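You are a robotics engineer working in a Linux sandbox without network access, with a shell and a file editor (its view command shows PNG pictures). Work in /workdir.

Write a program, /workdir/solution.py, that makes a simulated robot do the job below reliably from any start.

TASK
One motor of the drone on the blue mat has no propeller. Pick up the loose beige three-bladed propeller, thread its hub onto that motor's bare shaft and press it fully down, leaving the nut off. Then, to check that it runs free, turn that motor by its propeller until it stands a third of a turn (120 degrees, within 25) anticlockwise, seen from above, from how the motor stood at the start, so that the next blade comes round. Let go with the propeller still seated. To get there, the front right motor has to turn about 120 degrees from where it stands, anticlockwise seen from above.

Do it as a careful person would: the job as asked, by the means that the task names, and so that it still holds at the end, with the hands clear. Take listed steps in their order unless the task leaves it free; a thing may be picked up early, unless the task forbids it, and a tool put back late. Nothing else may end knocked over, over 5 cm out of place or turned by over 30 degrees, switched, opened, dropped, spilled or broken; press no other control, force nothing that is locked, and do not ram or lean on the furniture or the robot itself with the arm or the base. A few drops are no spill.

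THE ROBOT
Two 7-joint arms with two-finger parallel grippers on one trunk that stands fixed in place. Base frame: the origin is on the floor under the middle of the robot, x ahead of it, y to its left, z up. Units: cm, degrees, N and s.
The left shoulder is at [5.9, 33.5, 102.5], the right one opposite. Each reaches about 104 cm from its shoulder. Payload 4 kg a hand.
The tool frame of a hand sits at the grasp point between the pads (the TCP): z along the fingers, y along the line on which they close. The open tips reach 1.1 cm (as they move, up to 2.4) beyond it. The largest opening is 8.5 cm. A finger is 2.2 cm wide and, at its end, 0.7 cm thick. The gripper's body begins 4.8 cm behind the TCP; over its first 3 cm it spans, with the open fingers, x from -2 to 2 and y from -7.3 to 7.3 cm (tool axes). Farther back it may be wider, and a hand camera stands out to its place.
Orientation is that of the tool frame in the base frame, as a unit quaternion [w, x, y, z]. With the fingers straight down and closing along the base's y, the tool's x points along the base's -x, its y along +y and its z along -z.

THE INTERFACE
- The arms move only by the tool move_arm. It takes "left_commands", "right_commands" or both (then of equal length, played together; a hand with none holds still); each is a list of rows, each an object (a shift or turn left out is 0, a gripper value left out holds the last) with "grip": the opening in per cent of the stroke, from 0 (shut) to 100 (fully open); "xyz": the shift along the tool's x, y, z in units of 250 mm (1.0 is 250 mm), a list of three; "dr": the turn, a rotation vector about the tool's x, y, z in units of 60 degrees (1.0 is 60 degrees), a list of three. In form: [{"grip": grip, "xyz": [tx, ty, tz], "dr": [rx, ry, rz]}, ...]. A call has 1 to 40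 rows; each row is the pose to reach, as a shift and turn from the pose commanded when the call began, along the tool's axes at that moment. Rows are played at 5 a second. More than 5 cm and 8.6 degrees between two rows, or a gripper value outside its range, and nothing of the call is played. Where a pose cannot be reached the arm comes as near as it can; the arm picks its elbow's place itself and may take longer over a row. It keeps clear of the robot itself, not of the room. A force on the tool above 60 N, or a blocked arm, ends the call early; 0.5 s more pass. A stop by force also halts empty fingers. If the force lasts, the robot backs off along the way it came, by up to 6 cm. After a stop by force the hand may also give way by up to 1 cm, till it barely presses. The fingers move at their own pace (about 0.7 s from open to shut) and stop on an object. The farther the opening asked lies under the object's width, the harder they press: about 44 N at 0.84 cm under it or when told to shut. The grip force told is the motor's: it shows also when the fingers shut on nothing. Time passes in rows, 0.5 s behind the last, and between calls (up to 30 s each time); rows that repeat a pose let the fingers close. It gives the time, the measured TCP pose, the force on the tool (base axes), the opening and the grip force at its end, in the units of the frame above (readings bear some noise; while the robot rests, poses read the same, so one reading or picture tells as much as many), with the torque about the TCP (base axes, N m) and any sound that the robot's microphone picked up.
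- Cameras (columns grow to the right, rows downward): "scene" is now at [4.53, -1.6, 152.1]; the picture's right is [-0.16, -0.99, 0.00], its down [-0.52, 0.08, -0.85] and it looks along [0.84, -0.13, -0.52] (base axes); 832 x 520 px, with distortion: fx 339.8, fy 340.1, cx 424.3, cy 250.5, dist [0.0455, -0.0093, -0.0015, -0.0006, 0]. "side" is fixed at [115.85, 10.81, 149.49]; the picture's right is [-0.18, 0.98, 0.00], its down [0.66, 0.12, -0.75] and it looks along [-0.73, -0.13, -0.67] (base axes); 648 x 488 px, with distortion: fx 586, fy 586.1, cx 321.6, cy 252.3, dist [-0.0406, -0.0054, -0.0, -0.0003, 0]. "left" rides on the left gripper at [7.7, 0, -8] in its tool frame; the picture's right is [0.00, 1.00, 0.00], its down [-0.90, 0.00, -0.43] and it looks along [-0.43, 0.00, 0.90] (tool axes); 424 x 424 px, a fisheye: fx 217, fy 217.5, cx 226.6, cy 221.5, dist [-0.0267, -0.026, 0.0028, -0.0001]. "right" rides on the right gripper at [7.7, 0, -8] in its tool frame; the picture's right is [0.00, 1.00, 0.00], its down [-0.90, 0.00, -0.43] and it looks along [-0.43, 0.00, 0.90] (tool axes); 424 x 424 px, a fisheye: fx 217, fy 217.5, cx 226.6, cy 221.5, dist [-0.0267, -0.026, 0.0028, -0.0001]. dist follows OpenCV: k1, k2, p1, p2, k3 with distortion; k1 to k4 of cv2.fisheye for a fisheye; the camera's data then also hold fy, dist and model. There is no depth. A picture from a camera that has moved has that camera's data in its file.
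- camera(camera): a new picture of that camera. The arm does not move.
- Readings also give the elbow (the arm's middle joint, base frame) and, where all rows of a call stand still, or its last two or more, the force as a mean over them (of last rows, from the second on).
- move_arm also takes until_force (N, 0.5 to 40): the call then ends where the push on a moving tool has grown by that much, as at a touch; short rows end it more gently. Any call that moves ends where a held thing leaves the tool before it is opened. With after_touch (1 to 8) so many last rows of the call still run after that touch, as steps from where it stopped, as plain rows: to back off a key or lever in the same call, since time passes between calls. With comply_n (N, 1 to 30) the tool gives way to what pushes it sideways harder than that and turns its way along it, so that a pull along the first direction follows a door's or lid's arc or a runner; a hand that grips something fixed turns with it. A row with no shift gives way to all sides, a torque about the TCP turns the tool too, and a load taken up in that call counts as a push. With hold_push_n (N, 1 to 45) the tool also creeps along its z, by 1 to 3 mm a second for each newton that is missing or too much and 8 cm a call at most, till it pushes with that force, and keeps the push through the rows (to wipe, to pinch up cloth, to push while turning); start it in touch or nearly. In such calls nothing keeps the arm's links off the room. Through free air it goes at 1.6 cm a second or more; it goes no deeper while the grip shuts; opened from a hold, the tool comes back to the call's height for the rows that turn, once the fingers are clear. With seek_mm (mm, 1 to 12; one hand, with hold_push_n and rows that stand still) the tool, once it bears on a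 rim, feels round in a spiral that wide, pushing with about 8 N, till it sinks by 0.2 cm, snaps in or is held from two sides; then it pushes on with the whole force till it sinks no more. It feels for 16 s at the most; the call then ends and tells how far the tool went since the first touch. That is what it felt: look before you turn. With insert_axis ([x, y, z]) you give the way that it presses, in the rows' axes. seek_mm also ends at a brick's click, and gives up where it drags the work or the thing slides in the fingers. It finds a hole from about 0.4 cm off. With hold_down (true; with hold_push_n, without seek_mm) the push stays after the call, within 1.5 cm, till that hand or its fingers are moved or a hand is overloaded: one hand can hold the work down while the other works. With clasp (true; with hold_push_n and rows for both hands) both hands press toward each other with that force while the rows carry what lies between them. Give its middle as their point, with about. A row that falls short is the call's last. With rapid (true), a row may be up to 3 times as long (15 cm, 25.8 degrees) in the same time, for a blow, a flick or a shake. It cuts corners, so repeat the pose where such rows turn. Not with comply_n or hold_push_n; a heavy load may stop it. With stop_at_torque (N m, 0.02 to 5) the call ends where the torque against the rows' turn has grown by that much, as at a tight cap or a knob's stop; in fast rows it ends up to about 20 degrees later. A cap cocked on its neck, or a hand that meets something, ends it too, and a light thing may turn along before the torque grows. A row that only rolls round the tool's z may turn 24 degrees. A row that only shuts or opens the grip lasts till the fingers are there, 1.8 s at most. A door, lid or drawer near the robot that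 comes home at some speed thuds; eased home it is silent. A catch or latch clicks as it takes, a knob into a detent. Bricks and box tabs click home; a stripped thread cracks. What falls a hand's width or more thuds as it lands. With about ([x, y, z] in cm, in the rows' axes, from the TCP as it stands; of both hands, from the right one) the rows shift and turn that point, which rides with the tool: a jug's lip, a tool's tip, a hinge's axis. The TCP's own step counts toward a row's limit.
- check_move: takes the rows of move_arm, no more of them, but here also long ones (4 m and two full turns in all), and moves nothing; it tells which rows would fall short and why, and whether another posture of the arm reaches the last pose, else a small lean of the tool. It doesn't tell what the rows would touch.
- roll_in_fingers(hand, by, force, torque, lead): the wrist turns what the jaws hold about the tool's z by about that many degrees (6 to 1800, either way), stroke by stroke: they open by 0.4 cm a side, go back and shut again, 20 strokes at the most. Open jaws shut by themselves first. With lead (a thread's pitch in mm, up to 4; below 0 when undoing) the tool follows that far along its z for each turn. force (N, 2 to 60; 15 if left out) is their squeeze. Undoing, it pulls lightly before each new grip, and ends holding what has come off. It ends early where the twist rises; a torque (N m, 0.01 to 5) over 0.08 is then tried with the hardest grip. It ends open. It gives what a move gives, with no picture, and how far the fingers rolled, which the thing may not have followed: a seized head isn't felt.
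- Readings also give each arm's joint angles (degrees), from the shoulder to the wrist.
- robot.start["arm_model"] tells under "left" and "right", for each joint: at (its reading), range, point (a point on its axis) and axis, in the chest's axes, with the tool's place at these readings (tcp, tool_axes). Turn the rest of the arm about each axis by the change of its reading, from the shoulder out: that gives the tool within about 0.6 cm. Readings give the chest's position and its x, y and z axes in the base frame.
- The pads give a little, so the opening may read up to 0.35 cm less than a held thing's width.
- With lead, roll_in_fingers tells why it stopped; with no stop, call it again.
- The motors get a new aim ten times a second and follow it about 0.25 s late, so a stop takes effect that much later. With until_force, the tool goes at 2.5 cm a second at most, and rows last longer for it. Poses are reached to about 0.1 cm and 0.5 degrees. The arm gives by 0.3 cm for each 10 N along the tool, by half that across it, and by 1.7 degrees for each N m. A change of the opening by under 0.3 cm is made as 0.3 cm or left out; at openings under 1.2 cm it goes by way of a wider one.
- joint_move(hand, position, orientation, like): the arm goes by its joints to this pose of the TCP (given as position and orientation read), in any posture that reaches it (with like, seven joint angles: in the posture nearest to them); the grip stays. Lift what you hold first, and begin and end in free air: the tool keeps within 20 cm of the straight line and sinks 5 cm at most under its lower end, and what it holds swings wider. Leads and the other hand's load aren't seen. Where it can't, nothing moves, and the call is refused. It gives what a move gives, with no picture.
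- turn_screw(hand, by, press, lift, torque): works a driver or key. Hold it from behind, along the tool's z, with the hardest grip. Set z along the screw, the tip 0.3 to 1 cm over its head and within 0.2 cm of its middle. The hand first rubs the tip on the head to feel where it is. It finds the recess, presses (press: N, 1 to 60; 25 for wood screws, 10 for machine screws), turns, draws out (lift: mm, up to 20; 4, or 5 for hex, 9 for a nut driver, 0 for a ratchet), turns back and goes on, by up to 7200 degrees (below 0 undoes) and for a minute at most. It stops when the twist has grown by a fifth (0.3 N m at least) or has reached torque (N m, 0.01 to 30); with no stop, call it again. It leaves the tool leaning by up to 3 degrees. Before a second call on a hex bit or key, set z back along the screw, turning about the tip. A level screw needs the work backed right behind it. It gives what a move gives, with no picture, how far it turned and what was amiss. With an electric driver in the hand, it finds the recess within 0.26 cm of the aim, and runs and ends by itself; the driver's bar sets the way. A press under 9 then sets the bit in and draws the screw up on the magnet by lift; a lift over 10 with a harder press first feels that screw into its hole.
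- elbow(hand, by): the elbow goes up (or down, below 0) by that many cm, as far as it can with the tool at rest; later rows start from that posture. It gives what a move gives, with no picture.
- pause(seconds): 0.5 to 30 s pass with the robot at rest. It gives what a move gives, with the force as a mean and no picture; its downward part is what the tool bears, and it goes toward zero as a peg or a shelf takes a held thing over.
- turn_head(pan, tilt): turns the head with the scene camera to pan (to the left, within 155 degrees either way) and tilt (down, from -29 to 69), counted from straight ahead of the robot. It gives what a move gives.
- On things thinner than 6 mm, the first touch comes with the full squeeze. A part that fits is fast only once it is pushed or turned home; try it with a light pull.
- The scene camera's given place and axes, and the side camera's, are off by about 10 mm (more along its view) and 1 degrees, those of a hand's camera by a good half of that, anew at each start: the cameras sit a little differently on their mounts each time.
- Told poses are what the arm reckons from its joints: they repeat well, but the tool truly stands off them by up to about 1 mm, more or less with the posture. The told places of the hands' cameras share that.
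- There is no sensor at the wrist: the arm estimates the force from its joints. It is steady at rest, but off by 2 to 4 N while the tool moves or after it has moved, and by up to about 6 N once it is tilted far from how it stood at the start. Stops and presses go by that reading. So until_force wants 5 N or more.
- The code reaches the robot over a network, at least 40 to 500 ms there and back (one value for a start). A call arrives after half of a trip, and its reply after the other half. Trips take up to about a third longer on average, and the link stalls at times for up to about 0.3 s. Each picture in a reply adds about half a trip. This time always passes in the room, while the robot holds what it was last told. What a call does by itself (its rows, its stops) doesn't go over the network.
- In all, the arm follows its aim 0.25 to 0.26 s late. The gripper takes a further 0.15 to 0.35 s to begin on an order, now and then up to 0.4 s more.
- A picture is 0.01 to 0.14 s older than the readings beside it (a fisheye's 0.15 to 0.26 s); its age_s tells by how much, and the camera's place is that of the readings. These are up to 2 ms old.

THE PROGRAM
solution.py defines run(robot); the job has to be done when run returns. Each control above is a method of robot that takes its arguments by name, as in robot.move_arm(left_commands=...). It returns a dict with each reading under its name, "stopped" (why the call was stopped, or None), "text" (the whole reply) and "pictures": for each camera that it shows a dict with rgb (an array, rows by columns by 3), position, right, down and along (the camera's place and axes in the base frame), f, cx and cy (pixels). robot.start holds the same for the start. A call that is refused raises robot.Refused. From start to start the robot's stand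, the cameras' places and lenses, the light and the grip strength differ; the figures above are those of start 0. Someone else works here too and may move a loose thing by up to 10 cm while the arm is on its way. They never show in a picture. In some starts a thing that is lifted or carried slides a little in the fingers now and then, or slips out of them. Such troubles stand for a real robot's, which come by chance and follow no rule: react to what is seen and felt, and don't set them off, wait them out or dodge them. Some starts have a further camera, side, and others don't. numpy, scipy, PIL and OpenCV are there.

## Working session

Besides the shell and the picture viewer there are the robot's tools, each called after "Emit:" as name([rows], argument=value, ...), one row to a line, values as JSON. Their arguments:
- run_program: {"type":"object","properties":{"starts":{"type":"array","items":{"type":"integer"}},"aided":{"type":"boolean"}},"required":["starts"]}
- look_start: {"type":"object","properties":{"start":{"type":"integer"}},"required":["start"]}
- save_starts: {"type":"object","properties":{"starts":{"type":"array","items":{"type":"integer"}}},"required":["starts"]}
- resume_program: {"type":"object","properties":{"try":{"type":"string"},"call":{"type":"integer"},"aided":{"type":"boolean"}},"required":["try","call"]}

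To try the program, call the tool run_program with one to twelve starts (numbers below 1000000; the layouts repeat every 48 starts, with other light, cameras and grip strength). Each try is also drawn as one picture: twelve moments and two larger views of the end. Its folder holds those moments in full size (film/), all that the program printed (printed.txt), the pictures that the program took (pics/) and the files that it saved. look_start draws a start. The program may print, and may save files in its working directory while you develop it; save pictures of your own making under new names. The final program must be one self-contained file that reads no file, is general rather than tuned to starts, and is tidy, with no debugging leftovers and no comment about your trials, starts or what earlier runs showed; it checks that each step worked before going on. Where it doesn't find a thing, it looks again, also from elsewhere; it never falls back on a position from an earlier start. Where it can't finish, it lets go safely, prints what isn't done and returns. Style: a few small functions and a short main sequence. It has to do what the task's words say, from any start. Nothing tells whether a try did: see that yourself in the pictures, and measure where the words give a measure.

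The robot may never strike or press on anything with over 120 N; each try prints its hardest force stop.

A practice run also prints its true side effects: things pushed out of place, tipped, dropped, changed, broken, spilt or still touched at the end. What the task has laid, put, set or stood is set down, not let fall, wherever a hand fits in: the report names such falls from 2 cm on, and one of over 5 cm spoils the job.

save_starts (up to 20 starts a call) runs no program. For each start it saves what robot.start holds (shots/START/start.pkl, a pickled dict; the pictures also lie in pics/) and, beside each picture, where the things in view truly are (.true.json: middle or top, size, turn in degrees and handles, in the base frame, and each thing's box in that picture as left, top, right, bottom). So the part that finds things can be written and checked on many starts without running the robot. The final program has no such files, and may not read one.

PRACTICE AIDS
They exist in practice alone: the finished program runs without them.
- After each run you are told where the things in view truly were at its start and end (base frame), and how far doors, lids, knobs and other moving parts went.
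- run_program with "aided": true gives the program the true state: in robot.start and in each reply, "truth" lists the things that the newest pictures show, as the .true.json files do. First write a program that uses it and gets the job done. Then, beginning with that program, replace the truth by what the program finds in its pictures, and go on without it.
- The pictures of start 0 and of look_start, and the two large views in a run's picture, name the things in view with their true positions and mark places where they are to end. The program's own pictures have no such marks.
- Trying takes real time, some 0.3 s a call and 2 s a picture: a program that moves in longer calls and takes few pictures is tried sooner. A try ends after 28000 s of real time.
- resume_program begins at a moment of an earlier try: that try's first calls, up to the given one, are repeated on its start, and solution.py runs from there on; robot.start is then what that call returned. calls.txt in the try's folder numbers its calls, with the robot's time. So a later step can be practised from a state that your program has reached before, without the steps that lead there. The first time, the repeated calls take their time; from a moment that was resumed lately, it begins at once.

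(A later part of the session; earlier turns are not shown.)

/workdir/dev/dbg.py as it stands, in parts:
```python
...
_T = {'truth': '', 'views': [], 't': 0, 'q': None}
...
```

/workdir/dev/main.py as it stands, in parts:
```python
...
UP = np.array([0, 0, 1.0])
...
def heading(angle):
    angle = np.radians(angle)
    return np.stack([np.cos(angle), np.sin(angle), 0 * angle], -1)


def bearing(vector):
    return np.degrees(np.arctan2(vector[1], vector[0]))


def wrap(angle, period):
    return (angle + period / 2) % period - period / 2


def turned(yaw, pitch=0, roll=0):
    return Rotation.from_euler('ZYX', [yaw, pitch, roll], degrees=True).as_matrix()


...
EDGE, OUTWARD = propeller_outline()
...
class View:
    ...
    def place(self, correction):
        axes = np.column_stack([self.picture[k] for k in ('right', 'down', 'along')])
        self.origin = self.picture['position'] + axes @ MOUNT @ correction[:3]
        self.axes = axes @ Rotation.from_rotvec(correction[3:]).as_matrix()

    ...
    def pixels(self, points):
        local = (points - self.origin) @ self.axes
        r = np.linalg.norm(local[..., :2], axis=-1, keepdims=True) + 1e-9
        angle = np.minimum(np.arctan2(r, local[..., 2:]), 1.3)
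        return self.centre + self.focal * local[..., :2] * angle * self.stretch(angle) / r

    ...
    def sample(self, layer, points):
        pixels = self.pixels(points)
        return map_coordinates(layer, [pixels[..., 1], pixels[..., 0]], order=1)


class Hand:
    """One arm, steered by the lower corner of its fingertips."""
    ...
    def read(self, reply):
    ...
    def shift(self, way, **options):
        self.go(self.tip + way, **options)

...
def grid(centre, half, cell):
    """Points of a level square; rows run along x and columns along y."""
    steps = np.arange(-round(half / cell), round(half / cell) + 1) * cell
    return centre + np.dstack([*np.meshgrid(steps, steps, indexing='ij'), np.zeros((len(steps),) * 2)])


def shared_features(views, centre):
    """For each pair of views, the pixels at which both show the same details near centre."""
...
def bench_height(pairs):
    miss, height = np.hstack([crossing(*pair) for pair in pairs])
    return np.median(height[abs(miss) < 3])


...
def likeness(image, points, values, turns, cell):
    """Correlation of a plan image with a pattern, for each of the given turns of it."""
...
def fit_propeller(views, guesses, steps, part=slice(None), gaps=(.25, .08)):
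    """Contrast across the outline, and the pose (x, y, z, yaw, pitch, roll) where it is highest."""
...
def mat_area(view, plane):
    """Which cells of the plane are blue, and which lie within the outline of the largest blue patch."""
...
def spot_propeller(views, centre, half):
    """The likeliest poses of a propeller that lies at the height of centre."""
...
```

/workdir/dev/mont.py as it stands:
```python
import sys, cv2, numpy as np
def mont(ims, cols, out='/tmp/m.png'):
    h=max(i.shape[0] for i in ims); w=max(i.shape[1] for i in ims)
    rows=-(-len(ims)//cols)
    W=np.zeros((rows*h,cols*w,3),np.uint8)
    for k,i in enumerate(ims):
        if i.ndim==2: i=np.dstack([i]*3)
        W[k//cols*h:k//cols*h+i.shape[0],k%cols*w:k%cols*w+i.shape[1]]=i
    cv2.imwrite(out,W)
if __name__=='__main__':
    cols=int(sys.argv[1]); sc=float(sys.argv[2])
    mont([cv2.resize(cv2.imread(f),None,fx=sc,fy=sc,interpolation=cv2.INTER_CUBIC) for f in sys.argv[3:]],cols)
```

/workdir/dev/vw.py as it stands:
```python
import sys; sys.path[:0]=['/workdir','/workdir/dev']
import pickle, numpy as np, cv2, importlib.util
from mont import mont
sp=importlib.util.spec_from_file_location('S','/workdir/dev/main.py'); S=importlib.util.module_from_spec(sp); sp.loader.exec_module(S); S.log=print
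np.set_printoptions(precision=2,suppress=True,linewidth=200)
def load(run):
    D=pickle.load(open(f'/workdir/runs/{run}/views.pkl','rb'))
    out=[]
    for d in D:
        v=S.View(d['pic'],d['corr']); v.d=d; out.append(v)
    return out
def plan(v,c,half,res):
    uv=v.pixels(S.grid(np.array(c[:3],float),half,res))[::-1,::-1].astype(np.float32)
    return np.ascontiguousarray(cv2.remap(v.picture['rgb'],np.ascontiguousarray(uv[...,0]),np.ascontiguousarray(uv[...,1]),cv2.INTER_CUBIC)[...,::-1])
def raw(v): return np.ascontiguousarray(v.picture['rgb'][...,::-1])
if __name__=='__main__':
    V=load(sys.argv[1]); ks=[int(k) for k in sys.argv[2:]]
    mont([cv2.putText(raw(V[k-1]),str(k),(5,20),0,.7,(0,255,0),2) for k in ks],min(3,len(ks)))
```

View /tmp/m.png

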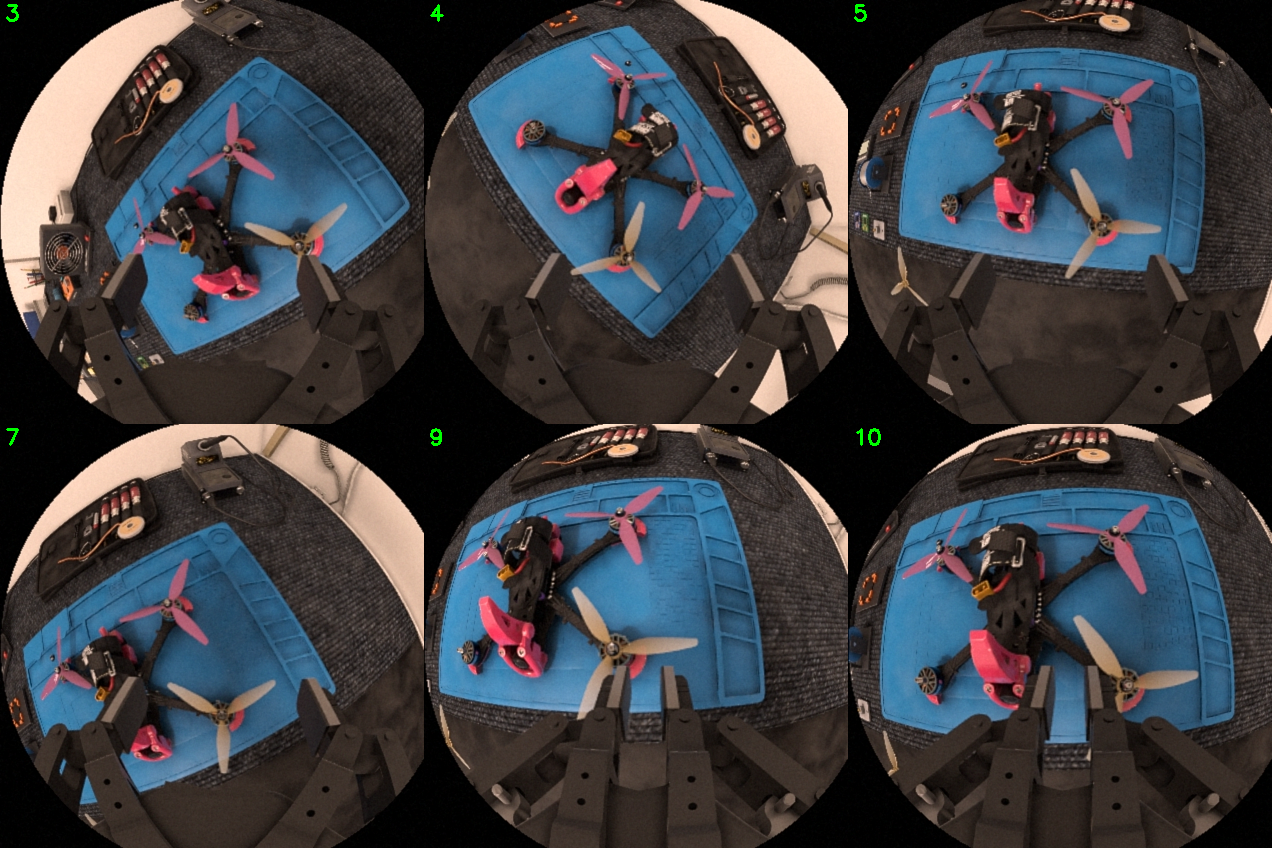

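```bash
cd /workdir; cat > /tmp/a.py <<'E'
import sys; sys.path[:0]=['/workdir/dev']
from vw import *
V=load('022_start20')
for v in V[:3]: print(v.d['tip'], v.origin)
corr=V[8].d['corr']
for v in V[:8]: v.place(corr)
pairs=S.shared_features(V[:2], V[1].d['tip']+[18,7,-24]); print(S.bench_height(pairs))
below=V[1].d['tip']+[18,7,-24]
plane=S.grid(np.r_[below[:2],S.bench_height(pairs)],45,.3)
b,i=S.mat_area(V[1],plane); mat=plane[i].mean(0); print(mat, i.sum()*.09)
ims=[raw(V[0]),raw(V[1]),cv2.resize(np.uint8(np.dstack([b*255,i*128,0*b]))[::-1,::-1],(424,424))]
mat[2]=80.87
plane=S.grid(mat+3*S.UP,22,.1)
for v in V[2:8]:
    blue,inside=S.mat_area(v,plane)
    own,around=(cv2.blur(np.float32(blue),(s,s)) for s in (15,81))
    sc=S.likeness(v.sample(v.metal,plane),S.SPOKES,S.SHINE,np.arange(0,60,10),.1).max(0)
    d=np.linalg.norm(plane[...,:2]-[80.3,-8],axis=2); k=np.unravel_index(np.where(d<.8,sc,-1).argmax(),d.shape)
    print(plane[k],sc[k],inside[k],own[k],around[k])
    ims.append(cv2.resize(np.uint8(np.dstack([blue*255,inside*100,np.clip(sc,0,1)*400]))[::-1,::-1],(424,424)))
mont(ims,3)
E
python3 /tmp/a.py
```

```text
[ 59.97  -0.95 104.09] [ 62.59   0.02 117.32]
[ 60.01 -15.04 104.06] [ 62.77 -14.   117.27]
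[ 81.54 -23.39  95.57] [ 80.94 -30.12 107.27]
80.3226190894311
[88.68 -6.91 80.32] 758.61
[80.28 -8.21 83.87] 0.23814201 False 0.0 0.7501905
[80.18 -8.21 83.87] 0.6491278 True 0.0 0.7739674
[80.28 -8.21 83.87] 0.4735613 True 0.0 0.7867703
[80.28 -8.11 83.87] 0.21873651 False 0.0 0.31016612
[79.68 -8.41 83.87] 0.30183887 False 0.0 0.026215516
[80.28 -8.21 83.87] 0.47349757 True 0.0 0.7783874
```

View /tmp/m.png

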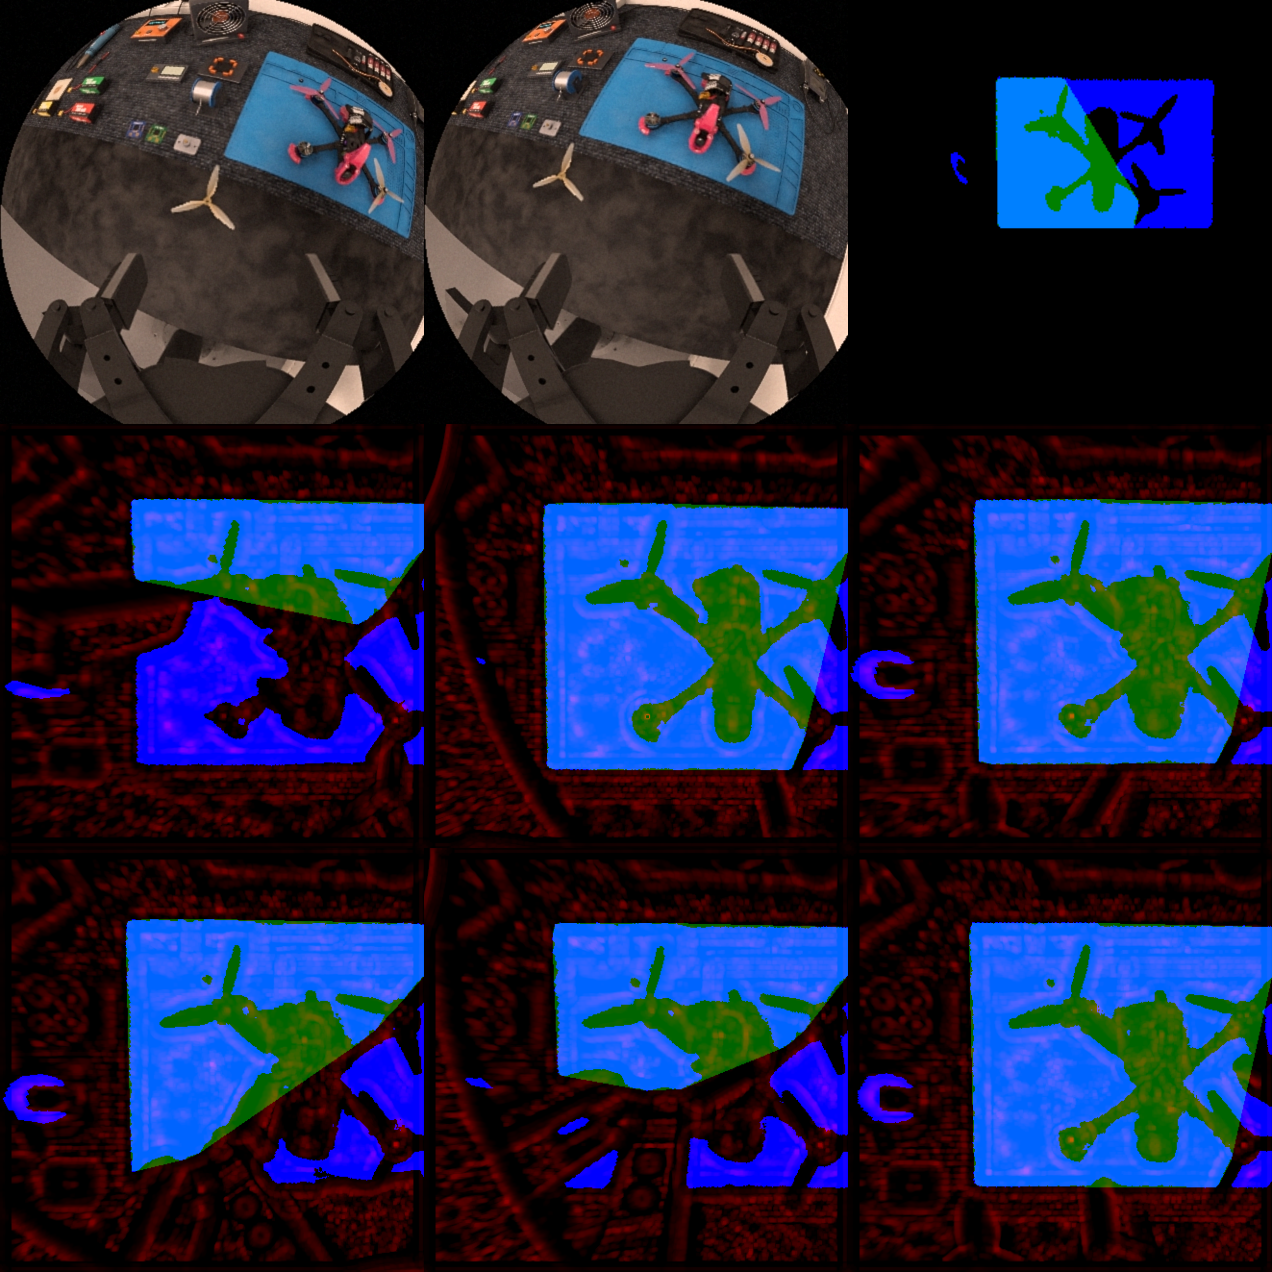

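```bash
cd /workdir; python3 dev/vw.py 022_start23 15 16 17 18 19 21; grep -h "motor 0\." runs/01[6-9]*/log.txt runs/02*/log.txt | grep -v "on motor" | awk '{print $3}' | sort | uniq -c | tr '\n' ';'
```

```text
      1 0.29;      2 0.35;      2 0.36;      1 0.38;      1 0.4;      1 0.41;      2 0.58;      1 0.61;      1 0.63;      5 0.64;      3 0.65;      3 0.66;      1 0.67;      3 0.68;      4 0.69;      5 0.7;      8 0.71;      8 0.72;      9 0.73;      6 0.74;      1 0.75;      3 0.76;      1 0.77;      1 0.78;      1 0.79;
```

View /tmp/m.png

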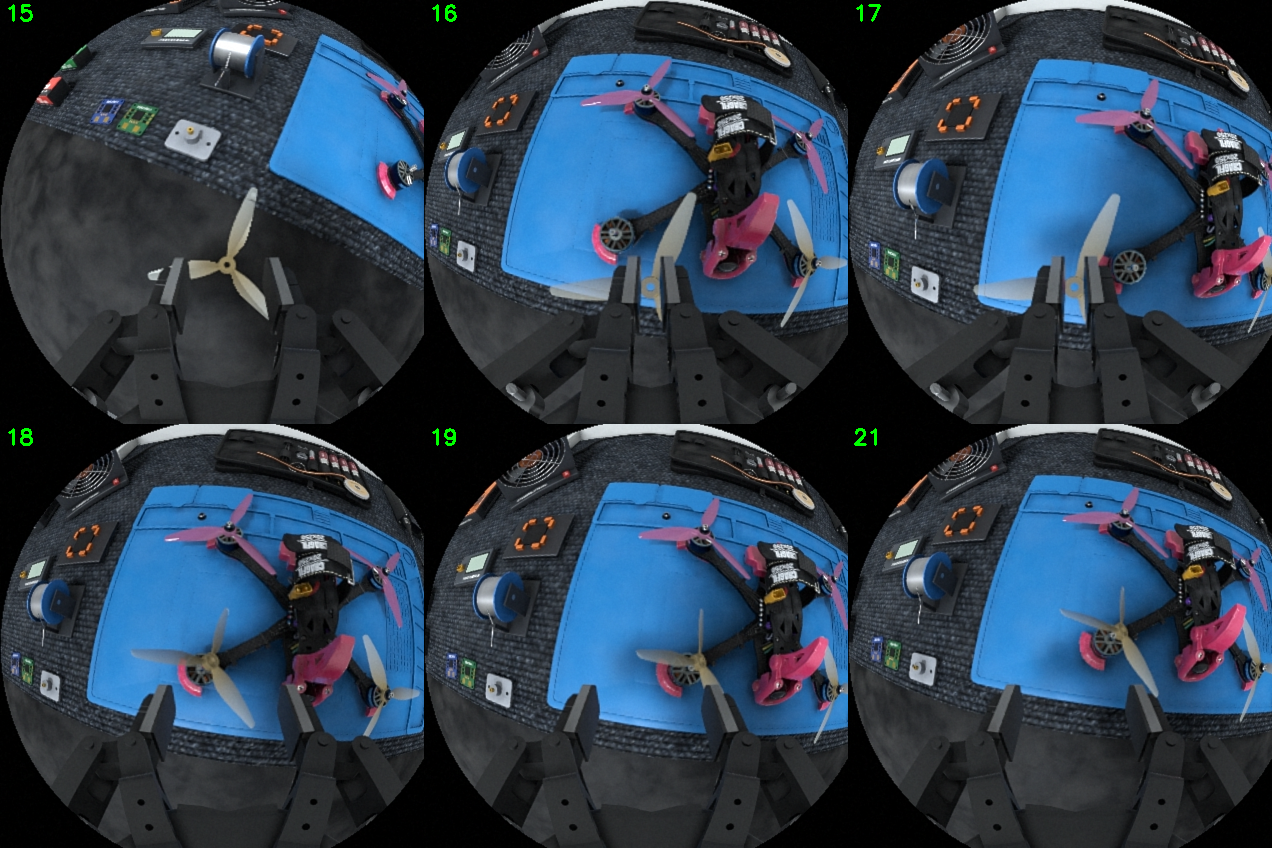

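```bash
cd /workdir; for d in runs/020* runs/022*; do echo "$d $(grep -h 'gripped\|in hand' $d/log.txt | cut -d' ' -f2- | cut -d'|' -f1 | tr -s ' ' | tr '\n' '|')"; done; cat runs/022_start23/calls.txt | sed -n 36,52p | cut -c1-250
```

```text
runs/020_start12 gripped 1.24 [-0.08 -0.05 -0.35] |in hand 1.24 52.07 [-0.2 -0.06 0.25] -21.8 |in hand 1.24 55.65 [-0.16 -0.07 0.25] -22.12 |
runs/020_start13 gripped 1.25 [-0.11 -0.01 -0.32] |in hand 1.25 60.31 [-0.25 -0.04 0.25] -21.12 |
runs/020_start14 gripped 1.2 [-0.1 0.03 -0.23] |in hand 1.2 56.42 [-0.36 0.05 0.25] -25.99 |
runs/020_start15 gripped 1.23 [-0.06 -0.06 -0.08] |in hand 1.23 54.74 [-0.13 -0.08 0.25] -22.4 |
runs/020_start16 gripped 1.23 [-0.1 -0.07 -0.22] |in hand 1.23 46.51 [-0.1 0.01 0.25] -20.48 |
runs/020_start17 gripped 1.2 [-0.09 0. -0.14] |in hand 1.2 43.53 [-0.11 0.01 0.25] -23.02 |
runs/020_start18 gripped 1.22 [-0.09 -0.09 -0.15] |in hand 1.19 55.47 [-0.23 -0.06 0.25] -26.25 |
runs/020_start19 gripped 1.19 [-0.08 -0.04 -0.22] |in hand 1.19 49.4 [-0.26 0.01 0.25] -23.68 |
runs/022_start1031 gripped 1.21 [-0.11 -0.07 -0.2 ] |in hand 1.21 51.44 [-0.26 -0.03 0.25] -24.81 0.15 |
runs/022_start20 gripped 1.24 [-0.1 -0.02 -0.11] |in hand 1.24 41.54 [-0.2 0.03 0.25] -20.1 0.56 |
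runs/022_start21 gripped 1.25 [-0.06 -0.04 -0.03] |in hand 1.25 54.62 [-0.1 -0. 0.25] -21.04 0.48 |in hand 1.25 56.17 [-0.13 -0.03 0.25] -21.48 0.18 |
runs/022_start22 gripped 1.23 [-0.09 -0.05 -0.15] |in hand 1.23 55.91 [-0.16 0. 0.25] -21.41 -2.05 |
runs/022_start23 gripped 1.23 [-0.02 -0. -0.16] |in hand 1.21 60.15 [-0.27 -0.02 0.25] -27.09 6.78 |
runs/022_start24 gripped 1.21 [-0.1 0.01 -0.27] |in hand 1.21 54.24 [-0.32 -0.04 0.25] -23.64 -0.17 |
runs/022_start250008 gripped 1.24 [-0.06 0.06 -0.29] |in hand 1.24 51.81 [-0.22 -0.05 0.25] -20.73 -0.99 |
runs/022_start40123 gripped 1.23 [-0.02 0. -0.25] |in hand 1.2 58.14 [-0.27 0.01 0.25] -24.16 -0.27 |
runs/022_start5077 gripped 1.19 [-0.14 0.01 -0.22] |in hand 1.19 59.49 [-0.21 -0.01 0.25] -23.05 0.95 |
runs/022_start777777 gripped 1.25 [-0.08 -0.05 -0.17] |in hand 1.22 51.24 [-0.29 0.03 0.25] -23.68 0.52 |in hand 1.22 51.45 [-0.33 0.01 0.25] -24.94 1.93 |
36 57.6 s camera
37 59.3 s move_arm
38 64.5 s move_arm
39 65.6 s move_arm
40 67.9 s move_arm
41 69.6 s move_arm
42 71.3 s move_arm
43 73.8 s move_arm
44 74.0 s camera
45 75.8 s move_arm
46 76.0 s camera
47 78.1 s move_arm
48 80.4 s move_arm
49 82.7 s move_arm
50 84.0 s move_arm
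51 85.0 s move_arm
52 86.7 s move_arm
```

```bash
cd /workdir; cat > /tmp/a.py <<'E'
import sys; sys.path[:0]=['/workdir/dev']
from vw import *
ims=[]
for r,k in (('022_start23',16),('022_start23',17),('022_start22',16),('022_start21',16),('022_start24',16),('022_start1031',16)):
    v=load(r)[k-1]
    ims.append(cv2.resize(raw(v)[235:341,173:279],(424,424),interpolation=cv2.INTER_CUBIC))
mont(ims,3)
E
python3 /tmp/a.py; ls; ls dev
```

```text
dev
pics
runs
shots
solution.py
start0
tab.py
X005.pkl
ba.py
cam.py
dbg.py
e1.py
e10.py
e2.py
e3.py
e4.py
e5.py
e6.py
e7.py
e8.py
e9.py
lib.py
main.py
main_020.py
mont.py
ok_020.py
t1.py
t2.py
t3.py
trouble.py
vis.py
vw.py
x1.py
```

View /tmp/m.png

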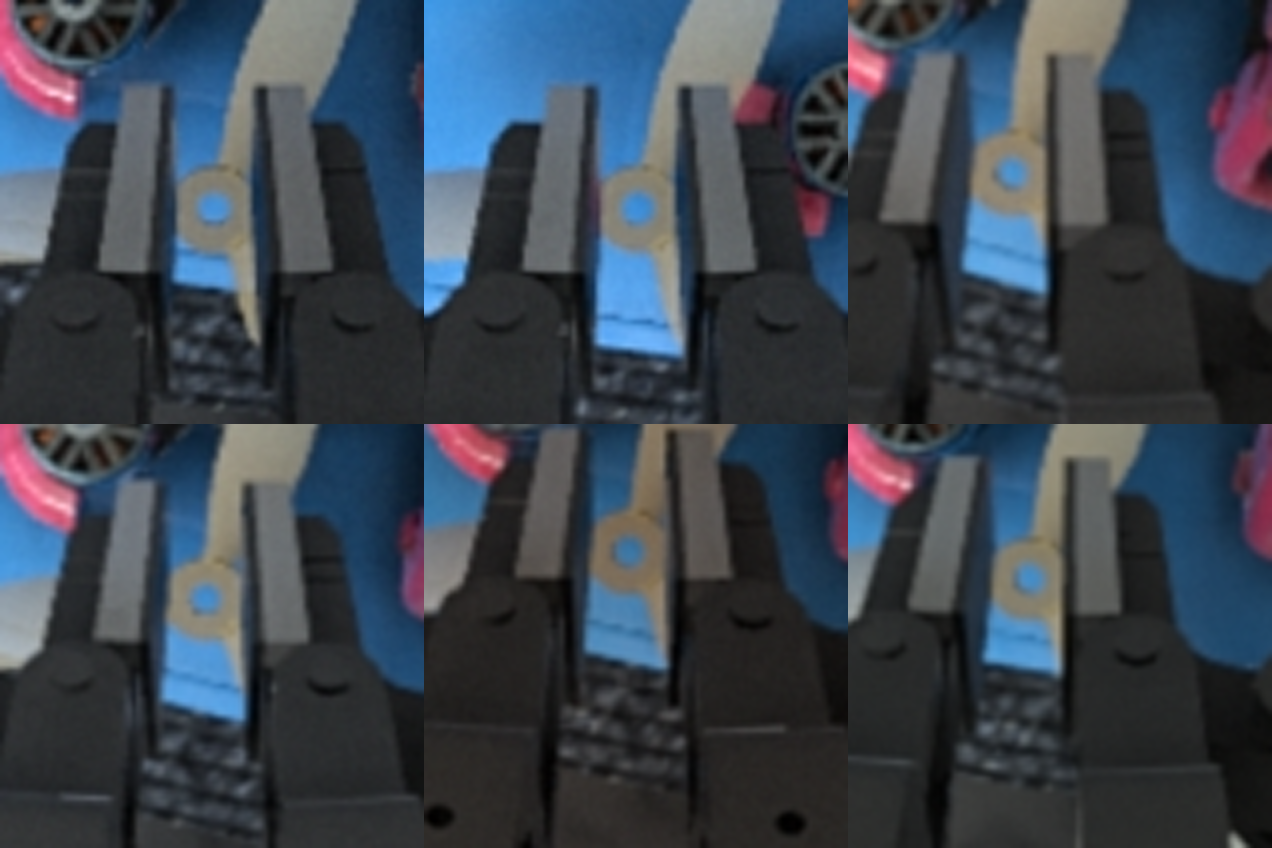

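```bash
cd /workdir; cp solution.py dev/sol_022.py; (cat dev/main.py dev/dbg.py; cat <<'E'

def run(robot):
    hand = Hand(robot, 'right')
    def show(tag):
        r = robot.camera(camera='right'); hand.read(r)
        t = [t for t in r['truth'] if t['name'] == 'propeller' and np.linalg.norm(np.array(t['centre']) - hand.tip) < 8]
        yaw = bearing(hand.axes[:, 2])
        for q in t[:1]: print(tag, round(r['time'], 1), hand.width, r['right_finger_force'], turned(-yaw) @ (np.array(q['centre']) - hand.tip), round(wrap(q['yaw'] - yaw, 120), 1), q.get('tilt'))
    show('start')
    hand.shift(2 * UP); show('lift')
    for k in range(5): robot.pause(seconds=3); show('rest')
    hand.shift(5 * UP); show('lift')
    for k in range(6):
        hand.shift([0, 6 * (-1) ** k, 0]); show('move')
E
) > solution.py
```

```text
(no output)
```

Emit:
resume_program(try="runs/022_start23", call=41, aided=true)

```text
start 23: the program crashed; ended at 70 s after 1 calls; force stops 0; side effects: prop fr is still touched; picture: runs/023_start23/film.png
truly, at the start (base frame, cm): front right motor middle [75.3, -13.0, 83.1], turned to -0.0 degrees (shut 0.0, open 360.0); propeller middle [62.3, -0.5, 80.4], turned -90.0 degrees
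truly, at the end (base frame, cm): front right motor middle [75.3, -13.0, 83.1], turned to -0.0 degrees (shut 0.0, open 360.0); propeller middle [62.1, -0.6, 80.4], turned -90.0 degrees; brass insert middle [69.5, 7.0, 82.2], slid to 0.0 (shut 0.0, open 0.5); printed camera mount middle [69.5, 7.0, 81.2], turned -90.0 degrees; circuit board middle [70.0, 14.0, 80.6], turned -90.0 degrees; solder dispenser middle [78.6, 7.0, 82.9], turned -90.0 degrees; solder reel middle [79.5, 7.0, 84.3], turned to -0.0 degrees (shut 0.0, open 360.0); circuit board middle [70.0, 19.0, 80.6], turned -82.0 degrees; racing drone middle [81.8, -22.2, 85.3], turned 116.0 degrees; board holder middle [89.5, 7.5, 81.3], turned -90.0 degrees; rear right motor middle [88.9, -13.4, 83.1], turned to -0.0 degrees (shut 0.0, open 360.0); propeller middle [89.7, -12.6, 84.2], turned -90.0 degrees; propeller nut middle [88.9, -13.4, 84.9], turned -90.0 degrees; battery checker middle [85.0, 19.0, 81.7], turned -86.0 degrees; front battery strap middle [84.1, -22.3, 86.5], turned to -0.0 degrees (shut -12.0, open 35.0); front left motor middle [74.8, -31.1, 83.1], turned to -0.0 degrees (shut 0.0, open 360.0)
truly, parts that move: front right motor turns from 0 (shut) to 360 (open) degrees: -0 at the start, -0 to -0 on the way, -0 at the end; front left motor turns from 0 (shut) to 360 (open) degrees: -0 at the start, -0 to -0 on the way, -0 at the end; brass insert slides from 0 (shut) to 5 (open) mm: 0 at the start, 0 to 0 on the way, 0 at the end; front battery strap turns from -12 (shut) to 35 (open) degrees: -0 at the start, -0 to -0 on the way, -0 at the end; rear battery strap turns from -12 (shut) to 35 (open) degrees: 0 at the start, 0 to 0 on the way, 0 at the end; solder reel turns from 0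 (shut) to 360 (open) degrees: -0 at the start, -0 to -0 on the way, -0 at the end; rear right motor turns from 0 (shut) to 360 (open) degrees: -0 at the start, -0 to -0 on the way, -0 at the end; rear left motor turns from 0 (shut) to 360 (open) degrees: -0 at the start, -0 to -0 on the way, -0 at the end
Traceback (most recent call last):
  File "solution.py", line 673, in run
    show('start')
    ~~~~^^^^^^^^^
  File "solution.py", line 669, in show
    r = robot.camera(camera='right'); hand.read(r)
                                      ~~~~~~~~~^^^
  File "solution.py", line 640, in _rd
    _read(self, r); _T['t'] = r['time']; _T['q'] = r['right_joint angles']
    ~~~~~^^^^^^^^^
  File "solution.py", line 132, in read
    w, x, y, z = reply[self.side + '_orientation']
                 ~~~~~^^^^^^^^^^^^^^^^^^^^^^^^^^^^
KeyError: 'right_orientation'
```

```bash
cd /workdir; sed -i "s/r = robot.camera(camera='right'); hand.read(r)/r = robot.camera(camera='right')/; s/round(r\['time'\], 1), hand.width, r\['right_finger_force'\]/_T['t'], hand.width/; s/robot.pause(seconds=3); show/hand.read(robot.pause(seconds=3)); show/" solution.py
```

```text
(no output)
```

Emit:
resume_program(try="runs/022_start23", call=41, aided=true)

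```text
start 23: the program ran to its end; ended at 106 s after 27 calls; force stops 0; side effects: prop fr is still touched; picture: runs/024_start23/film.png
truly, at the start (base frame, cm): front right motor middle [75.3, -13.0, 83.1], turned to -0.0 degrees (shut 0.0, open 360.0); propeller middle [62.3, -0.5, 80.4], turned -90.0 degrees
truly, at the end (base frame, cm): front right motor middle [75.3, -13.0, 83.1], turned to -0.0 degrees (shut 0.0, open 360.0); propeller middle [61.9, -0.7, 87.2], turned -94.0 degrees; brass insert middle [69.5, 7.0, 82.2], slid to 0.0 (shut 0.0, open 0.5); printed camera mount middle [69.5, 7.0, 81.2], turned -90.0 degrees; circuit board middle [70.0, 14.0, 80.6], turned -90.0 degrees; solder reel middle [79.5, 7.0, 84.3], turned to -0.0 degrees (shut 0.0, open 360.0); solder dispenser middle [78.6, 7.0, 82.9], turned -90.0 degrees; circuit board middle [70.0, 19.0, 80.6], turned -82.0 degrees; racing drone middle [81.8, -22.2, 85.3], turned 116.0 degrees; board holder middle [89.5, 7.5, 81.3], turned -90.0 degrees; propeller nut middle [88.9, -13.4, 84.9], turned -90.0 degrees; propeller middle [89.7, -12.6, 84.2], turned -90.0 degrees; rear right motor middle [88.9, -13.4, 83.1], turned to -0.0 degrees (shut 0.0, open 360.0); front battery strap middle [84.1, -22.3, 86.5], turned to -0.0 degrees (shut -12.0, open 35.0); battery checker middle [85.0, 19.0, 81.7], turned -86.0 degrees; rear battery strap middle [86.7, -21.7, 86.5], turned to 0.0 degrees (shut -12.0, open 35.0)
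truly, parts that move: front right motor turns from 0 (shut) to 360 (open) degrees: -0 at the start, -0 to -0 on the way, -0 at the end; brass insert slides from 0 (shut) to 5 (open) mm: 0 at the start, 0 to 0 on the way, 0 at the end; solder reel turns from 0 (shut) to 360 (open) degrees: -0 at the start, -0 to -0 on the way, -0 at the end; rear right motor turns from 0 (shut) to 360 (open) degrees: -0 at the start, -0 to -0 on the way, -0 at the end; front battery strap turns from -12 (shut) to 35 (open) degrees: -0 at the start, -0 to -0 on the way, -0 at the end; front left motor turns from 0 (shut) to 360 (open) degrees: -0 at the start, -0 to -0 on the way, -0 at the end; rear battery strap turns from -12 (shut) to 35 (open) degrees: 0 at the start, 0 to 0 on the way, 0 at the end
start 69.6 1.23 [ 1.01 -0.81  0.14] 4.3 1
lift 71.2 1.23 [ 0.93 -0.78  0.2 ] 4.3 1
rest 75.2 1.23 [ 0.93 -0.79  0.12] 4.3 1
rest 79.2 1.21 [ 0.93 -0.79  0.12] 4.3 1
rest 83.2 1.21 [ 0.94 -0.8   0.13] 4.3 1
rest 87.2 1.21 [ 0.93 -0.79  0.12] 4.3 1
rest 91.2 1.21 [ 0.94 -0.8   0.12] 3.3 1
lift 93.0 1.21 [ 0.98 -0.74  0.13] 3.3 1
move 95.0 1.21 [ 0.93 -0.72  0.18] 3.3 1
move 97.0 1.21 [ 0.84 -0.81 -0.05] 0.1 1
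move 99.2 1.21 [ 0.88 -0.82 -0.1 ] 0.3 1
move 101.2 1.21 [ 0.9  -0.88 -0.03] 0.3 1
move 103.2 1.21 [ 0.9  -0.81 -0.06] 0.3 1
move 105.3 1.21 [ 0.83 -0.79 -0.07] 0.3 1
```

```bash
cd /workdir; (cat dev/main.py dev/dbg.py; cat <<'E'

def run(robot):
    hand = Hand(robot, 'right')
    def show(tag):
        r = robot.camera(camera='right')
        t = [t for t in r['truth'] if t['name'] == 'propeller' and np.linalg.norm(np.array(t['centre']) - hand.tip) < 4]
        yaw = bearing(hand.axes[:, 2])
        for q in t[:1]: print(tag, _T['t'], hand.width, turned(-yaw) @ (np.array(q['centre']) - hand.tip), round(wrap(q['yaw'] - yaw, 120), 1), q.get('tilt'))
        if not t: print(tag, 'gone', _T['t'], hand.width)
    show('start')
    hand.shift([-8, 5, 0]); show('back')
    for k in range(12):
        hand.shift([0, 10 * (-1) ** k, 0]); show('move')
        if hand.width < .5: break
E
) > solution.py
```

```text
(no output)
```

Emit:
resume_program(try="runs/022_start23", call=45, aided=true)

```text
start 23: the program ran to its end; ended at 105 s after 27 calls; force stops 0; side effects: prop fr is still touched; picture: runs/025_start23/film.png
truly, at the start (base frame, cm): front right motor middle [75.3, -13.0, 83.1], turned to -0.0 degrees (shut 0.0, open 360.0); propeller middle [62.3, -0.5, 80.4], turned -90.0 degrees
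truly, at the end (base frame, cm): front right motor middle [75.3, -13.0, 83.1], turned to -0.0 degrees (shut 0.0, open 360.0); propeller middle [66.9, -4.6, 86.7], turned -111.0 degrees; brass insert middle [69.5, 7.0, 82.2], slid to 0.0 (shut 0.0, open 0.5); printed camera mount middle [69.5, 7.0, 81.2], turned -90.0 degrees; solder reel middle [79.5, 7.0, 84.3], turned to -0.0 degrees (shut 0.0, open 360.0); solder dispenser middle [78.6, 7.0, 82.9], turned -90.0 degrees; circuit board middle [70.0, 14.0, 80.6], turned -90.0 degrees; circuit board middle [70.0, 19.0, 80.6], turned -82.0 degrees; racing drone middle [81.8, -22.2, 85.3], turned 116.0 degrees; propeller nut middle [88.9, -13.4, 84.9], turned -90.0 degrees; propeller middle [89.7, -12.6, 84.2], turned -90.0 degrees; rear right motor middle [88.9, -13.4, 83.1], turned to -0.0 degrees (shut 0.0, open 360.0); front battery strap middle [84.1, -22.3, 86.5], turned to -0.0 degrees (shut -12.0, open 35.0); rear battery strap middle [86.7, -21.7, 86.5], turned to 0.0 degrees (shut -12.0, open 35.0); board holder middle [89.5, 7.5, 81.3], turned -90.0 degrees; propeller nut middle [74.8, -31.1, 84.8], turned -90.0 degrees
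truly, parts that move: front right motor turns from 0 (shut) to 360 (open) degrees: -0 at the start, -0 to -0 on the way, -0 at the end; brass insert slides from 0 (shut) to 5 (open) mm: 0 at the start, 0 to 0 on the way, 0 at the end; solder reel turns from 0 (shut) to 360 (open) degrees: -0 at the start, -0 to -0 on the way, -0 at the end; rear right motor turns from 0 (shut) to 360 (open) degrees: -0 at the start, -0 to -0 on the way, -0 at the end; front battery strap turns from -12 (shut) to 35 (open) degrees: -0 at the start, -0 to -0 on the way, -0 at the end; front left motor turns from 0 (shut) to 360 (open) degrees: -0 at the start, -0 to -0 on the way, -0 at the end; rear battery strap turns from -12 (shut) to 35 (open) degrees: 0 at the start, 0 to 0 on the way, 0 at the end; rear left motor turns from 0 (shut) to 360 (open) degrees: -0 at the start, -0 to -0 on the way, -0 at the end
start 75.8 1.21 [ 0.86 -0.81  0.06] 1.8 3
back 78.0 1.21 [ 0.89 -0.84  0.12] 1.4 3
move 80.2 1.21 [ 0.83 -0.77  0.09] 1.4 3
move 82.4 1.21 [ 0.88 -0.76  0.09] 1.4 3
move 84.6 1.21 [ 0.82 -0.76  0.08] 1.6 3
move 86.8 1.21 [ 0.87 -0.82  0.08] 1.4 3
move 89.1 1.21 [ 0.79 -0.85 -0.16] 0.4 5
move 91.2 1.21 [ 0.87 -0.75 -0.19] 0.4 8
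move 93.4 1.21 [ 0.87 -0.76 -0.18] 0.6 8
move 95.6 1.21 [ 0.87 -0.84 -0.29] 0.4 8
move 97.9 1.21 [ 0.85 -0.84 -0.25] 0.6 8
move 100.1 1.21 [ 0.82 -0.81 -0.29] 0.4 8
move 102.3 1.21 [ 0.81 -0.83 -0.26] 0.4 8
move 104.5 1.21 [ 0.81 -0.83 -0.24] 0.4 8
```

```bash
cd /workdir; cat >> dev/vw.py <<'E'
def over(v,pose,zoom=3,half=70):
    c=v.pixels(pose[:3]); im=raw(v); M=np.array([[zoom,0,zoom*(half-c[0])],[0,zoom,zoom*(half-c[1])]])
    out=cv2.warpAffine(im,M,(2*half*zoom,)*2,flags=cv2.INTER_CUBIC)
    for p in v.pixels(S.EDGE@S.turned(*pose[3:]).T+pose[:3]): cv2.circle(out,tuple(np.int32(M@[*p,1])),1,(0,0,255),-1)
    return out
E
python3 - <<'E'
s=open('/workdir/dev/vw.py').read()
i=s.index("if __name__"); j=s.index("def over")
open('/workdir/dev/vw.py','w').write(s[:i]+s[j:]+s[i:j])
E
cat > /tmp/a.py <<'E'
import sys,time; sys.path[:0]=['/workdir/dev']
from vw import *
V=load('022_start23'); ims=[]
for ks in ((18,19),(20,21),(18,19,20,21)):
    vs=[V[k-1] for k in ks]; t=time.time()
    g=S.spot_propeller(vs,np.array([75.2,-13,83.5]),8)[0]
    res=[]
    for tilt,d in [(0,0)]+[(30,d) for d in range(0,360,45)]:
        g[4:]=tilt*S.heading(d)[:2]
        res.append(S.fit_propeller(vs,[g],[.4,.4,.6,5,8,8],gaps=(.5,.25,.1)))
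    print(ks,time.time()-t)
    for r in res: print(round(r[0],1),r[1])
    b=max(res,key=lambda r:r[0]); ims+=[over(v,b[1]) for v in vs[:2]]
mont(ims,3)
E
python3 /tmp/a.py
```

```text
peak [ 76.  -13.6  83.5 100. ] 0.53010404
(18, 19) 1.574326992034912
15.3 [ 75.96 -13.59  84.61  94.59   8.87 -22.48]
15.3 [ 75.95 -13.6   84.62  95.56   6.48 -21.28]
15.3 [ 75.95 -13.59  84.62  94.32   9.49 -23.15]
14.8 [ 75.86 -13.83  84.6   96.03 -43.79  17.62]
14.8 [ 75.86 -13.83  84.6   96.05 -43.83  17.53]
14.8 [ 75.86 -13.83  84.61  96.06 -43.81  17.62]
14.8 [ 75.86 -13.83  84.61  96.03 -43.87  17.64]
15.3 [ 75.96 -13.59  84.61  94.65   8.69 -22.48]
15.5 [ 75.9  -13.61  84.51  98.     1.98 -17.74]
peak [ 76.6 -13.4  83.5  95. ] 0.5034301
(20, 21) 1.5079073905944824
13.3 [ 75.86 -13.65  84.64  94.13 -41.8   19.1 ]
14.5 [ 76.03 -13.41  83.82  93.   -36.82  21.53]
20.5 [ 75.83 -13.64  84.39 101.34  -9.22  -5.65]
13.3 [ 75.85 -13.65  84.81  94.28 -41.4   19.02]
13.3 [ 75.86 -13.63  84.71  94.29 -41.74  18.85]
13.3 [ 75.86 -13.65  84.68  94.29 -42.02  18.63]
13.3 [ 75.86 -13.65  84.68  94.29 -42.04  18.61]
16.5 [ 76.71 -13.36  83.88  94.15  -4.65   4.66]
14.5 [ 76.07 -13.4   83.73  93.01 -35.84  21.36]
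peak [ 76.2 -13.6  83.5 100. ] 0.51238763
(18, 19, 20, 21) 2.900726795196533
13.8 [ 75.89 -13.82  84.59  96.18 -43.64  17.31]
17.6 [ 75.89 -13.61  84.3   99.86  -0.93  -8.69]
13.8 [ 75.9  -13.82  84.58  96.28 -43.58  17.23]
13.4 [ 75.83 -13.71  84.86  94.93 -41.85  18.92]
13.8 [ 75.88 -13.82  84.6   96.05 -43.63  17.48]
13.8 [ 75.9  -13.82  84.57  96.31 -43.57  17.22]
17.6 [ 75.9  -13.61  84.29 100.12  -3.32  -6.85]
13.8 [ 75.9  -13.82  84.58  96.25 -43.6   17.27]
17.6 [ 75.89 -13.61  84.31 100.03  -2.44  -7.63]
```

View /tmp/m.png

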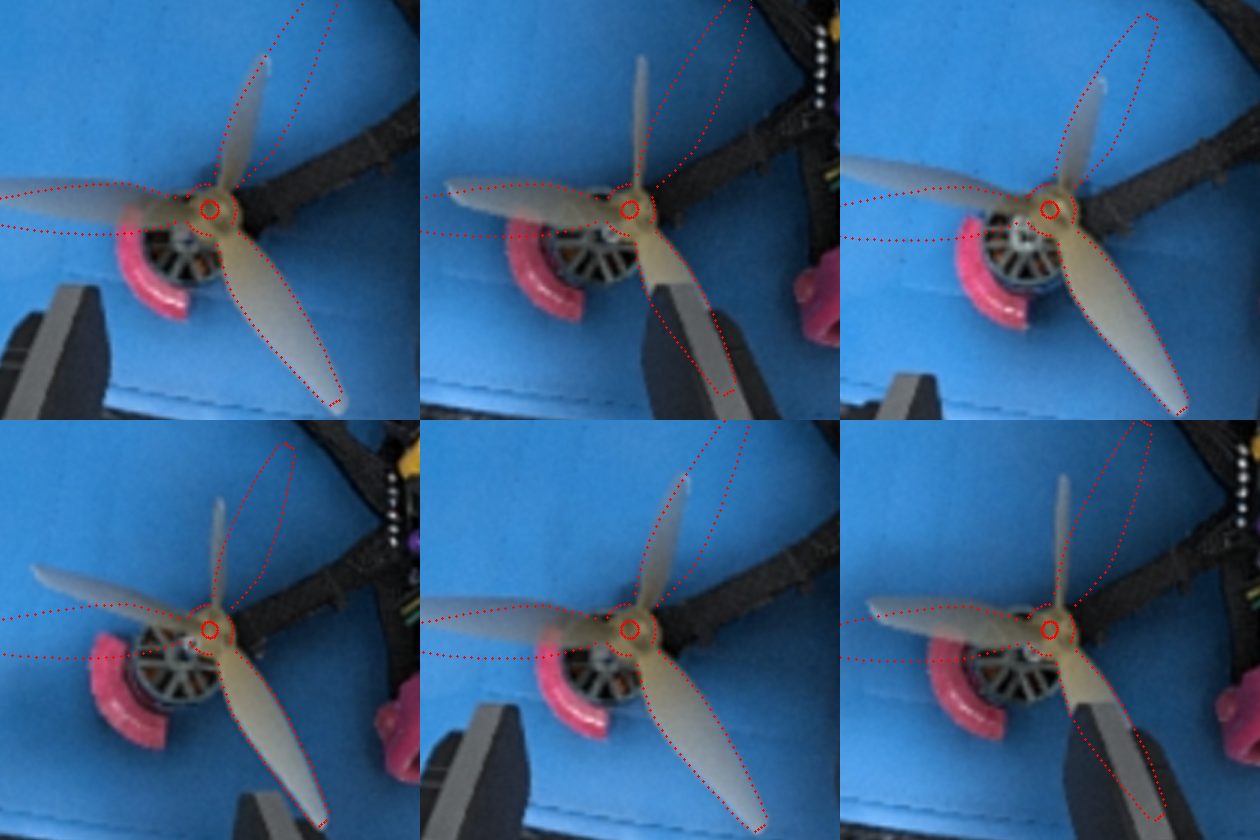

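```bash
cd /workdir; cat > /tmp/a.py <<'E'
import sys,time; sys.path[:0]=['/workdir/dev']
from vw import *
from scipy.optimize import differential_evolution
from scipy.spatial.transform import Rotation
r=np.linspace(1,6.2,12); mid=np.interp(r,[.75,2.2,4,6.4],[0,0,.085,.165])
RIB=np.array([np.vstack([np.c_[r,mid+s,0*r]@S.turned(k).T for k in (0,120,240)]) for s in (0,-1.1,1.1)])
def search(views,centre,seed=0):
    def cost(p):
        p=p.reshape(6,-1).T
        R=(Rotation.from_rotvec(np.c_[p[:,4:],0*p[:,0]],degrees=True)*Rotation.from_euler('z',p[:,3:4],degrees=True)).as_matrix()
        pts=np.einsum('nij,spj->snpi',R,RIB)+p[:,None,:3]
        s=0
        for v in views:
            a=v.sample(v.pale,pts)
            s=s+np.clip(a[0]-np.maximum(a[1],a[2]),-10,50).mean(1)
        return -s/len(views)
    b=[(centre[0]-2.5,centre[0]+2.5),(centre[1]-2.5,centre[1]+2.5),(80.5,86),(0,120),(-45,45),(-45,45)]
    o=differential_evolution(cost,b,vectorized=True,updating='deferred',popsize=40,maxiter=80,seed=seed,polish=False,recombination=.9)
    p=o.x; R=Rotation.from_rotvec([*p[4:],0],degrees=True)*Rotation.from_euler('z',p[3],degrees=True)
    return -o.fun,np.r_[p[:3],R.as_euler('ZYX',degrees=True)],o.nit
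if __name__=='__main__':
  V=load('022_start23'); ims=[]
  for ks in ((18,19),(20,21),(18,19,20,21),(22,23),(26,27)):
    vs=[V[k-1] for k in ks]; t=time.time()
    res=[search(vs,[76.5,-13.2],s) for s in range(4)]
    print(ks,(time.time()-t)/4)
    for r in res: print(round(r[0],1),r[1],r[2])
    b=max(res,key=lambda r:r[0]); ims+=[over(v,b[1],2,80) for v in vs[:2]]
  mont(ims,4)
E
python3 /tmp/a.py
```

```text
(18, 19) 0.320497989654541
33.2 [ 75.44 -13.74  84.53  85.03  32.51 -40.2 ] 38
33.2 [ 75.49 -13.7   84.5   85.5   32.81 -39.18] 31
40.4 [ 75.66 -13.62  84.99  96.64 -41.67  17.9 ] 37
40.1 [ 75.77 -13.73  84.5   97.74 -45.04  14.58] 37
(20, 21) 0.35130488872528076
40.9 [ 75.75 -13.57  84.61  95.35 -40.    19.27] 39
40.9 [ 75.76 -13.56  84.56  95.08 -39.61  20.15] 39
40.9 [ 75.78 -13.56  84.54  95.55 -39.46  19.07] 36
40.8 [ 75.73 -13.59  84.66  96.32 -41.59  17.89] 46
(18, 19, 20, 21) 0.5358038544654846
40.0 [ 75.7  -13.58  84.77  96.24 -40.77  18.37] 42
40.0 [ 75.71 -13.6   84.72  96.6  -41.29  17.18] 33
39.7 [ 75.74 -13.75  84.36  96.38 -44.1   17.45] 43
40.1 [ 75.74 -13.59  84.72  96.45 -41.33  17.32] 35
(22, 23) 0.43844932317733765
20.3 [ 75.75 -13.62  83.6   78.62  48.06 -48.06] 44
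20.2 [ 75.65 -13.59  83.77  76.78  46.56 -49.43] 55
20.1 [ 75.67 -13.63  83.73  77.64  47.11 -48.39] 54
20.2 [ 75.77 -13.62  83.6   78.89  47.88 -47.24] 47
(26, 27) 0.39666688442230225
32.3 [ 75.61 -13.74  84.6   96.9  -44.84  16.84] 37
32.2 [ 75.72 -13.69  84.51  96.62 -44.38  16.76] 53
32.3 [ 75.61 -13.74  84.61  97.12 -44.87  16.4 ] 50
32.3 [ 75.61 -13.73  84.62  96.71 -44.9   17.04] 46
```

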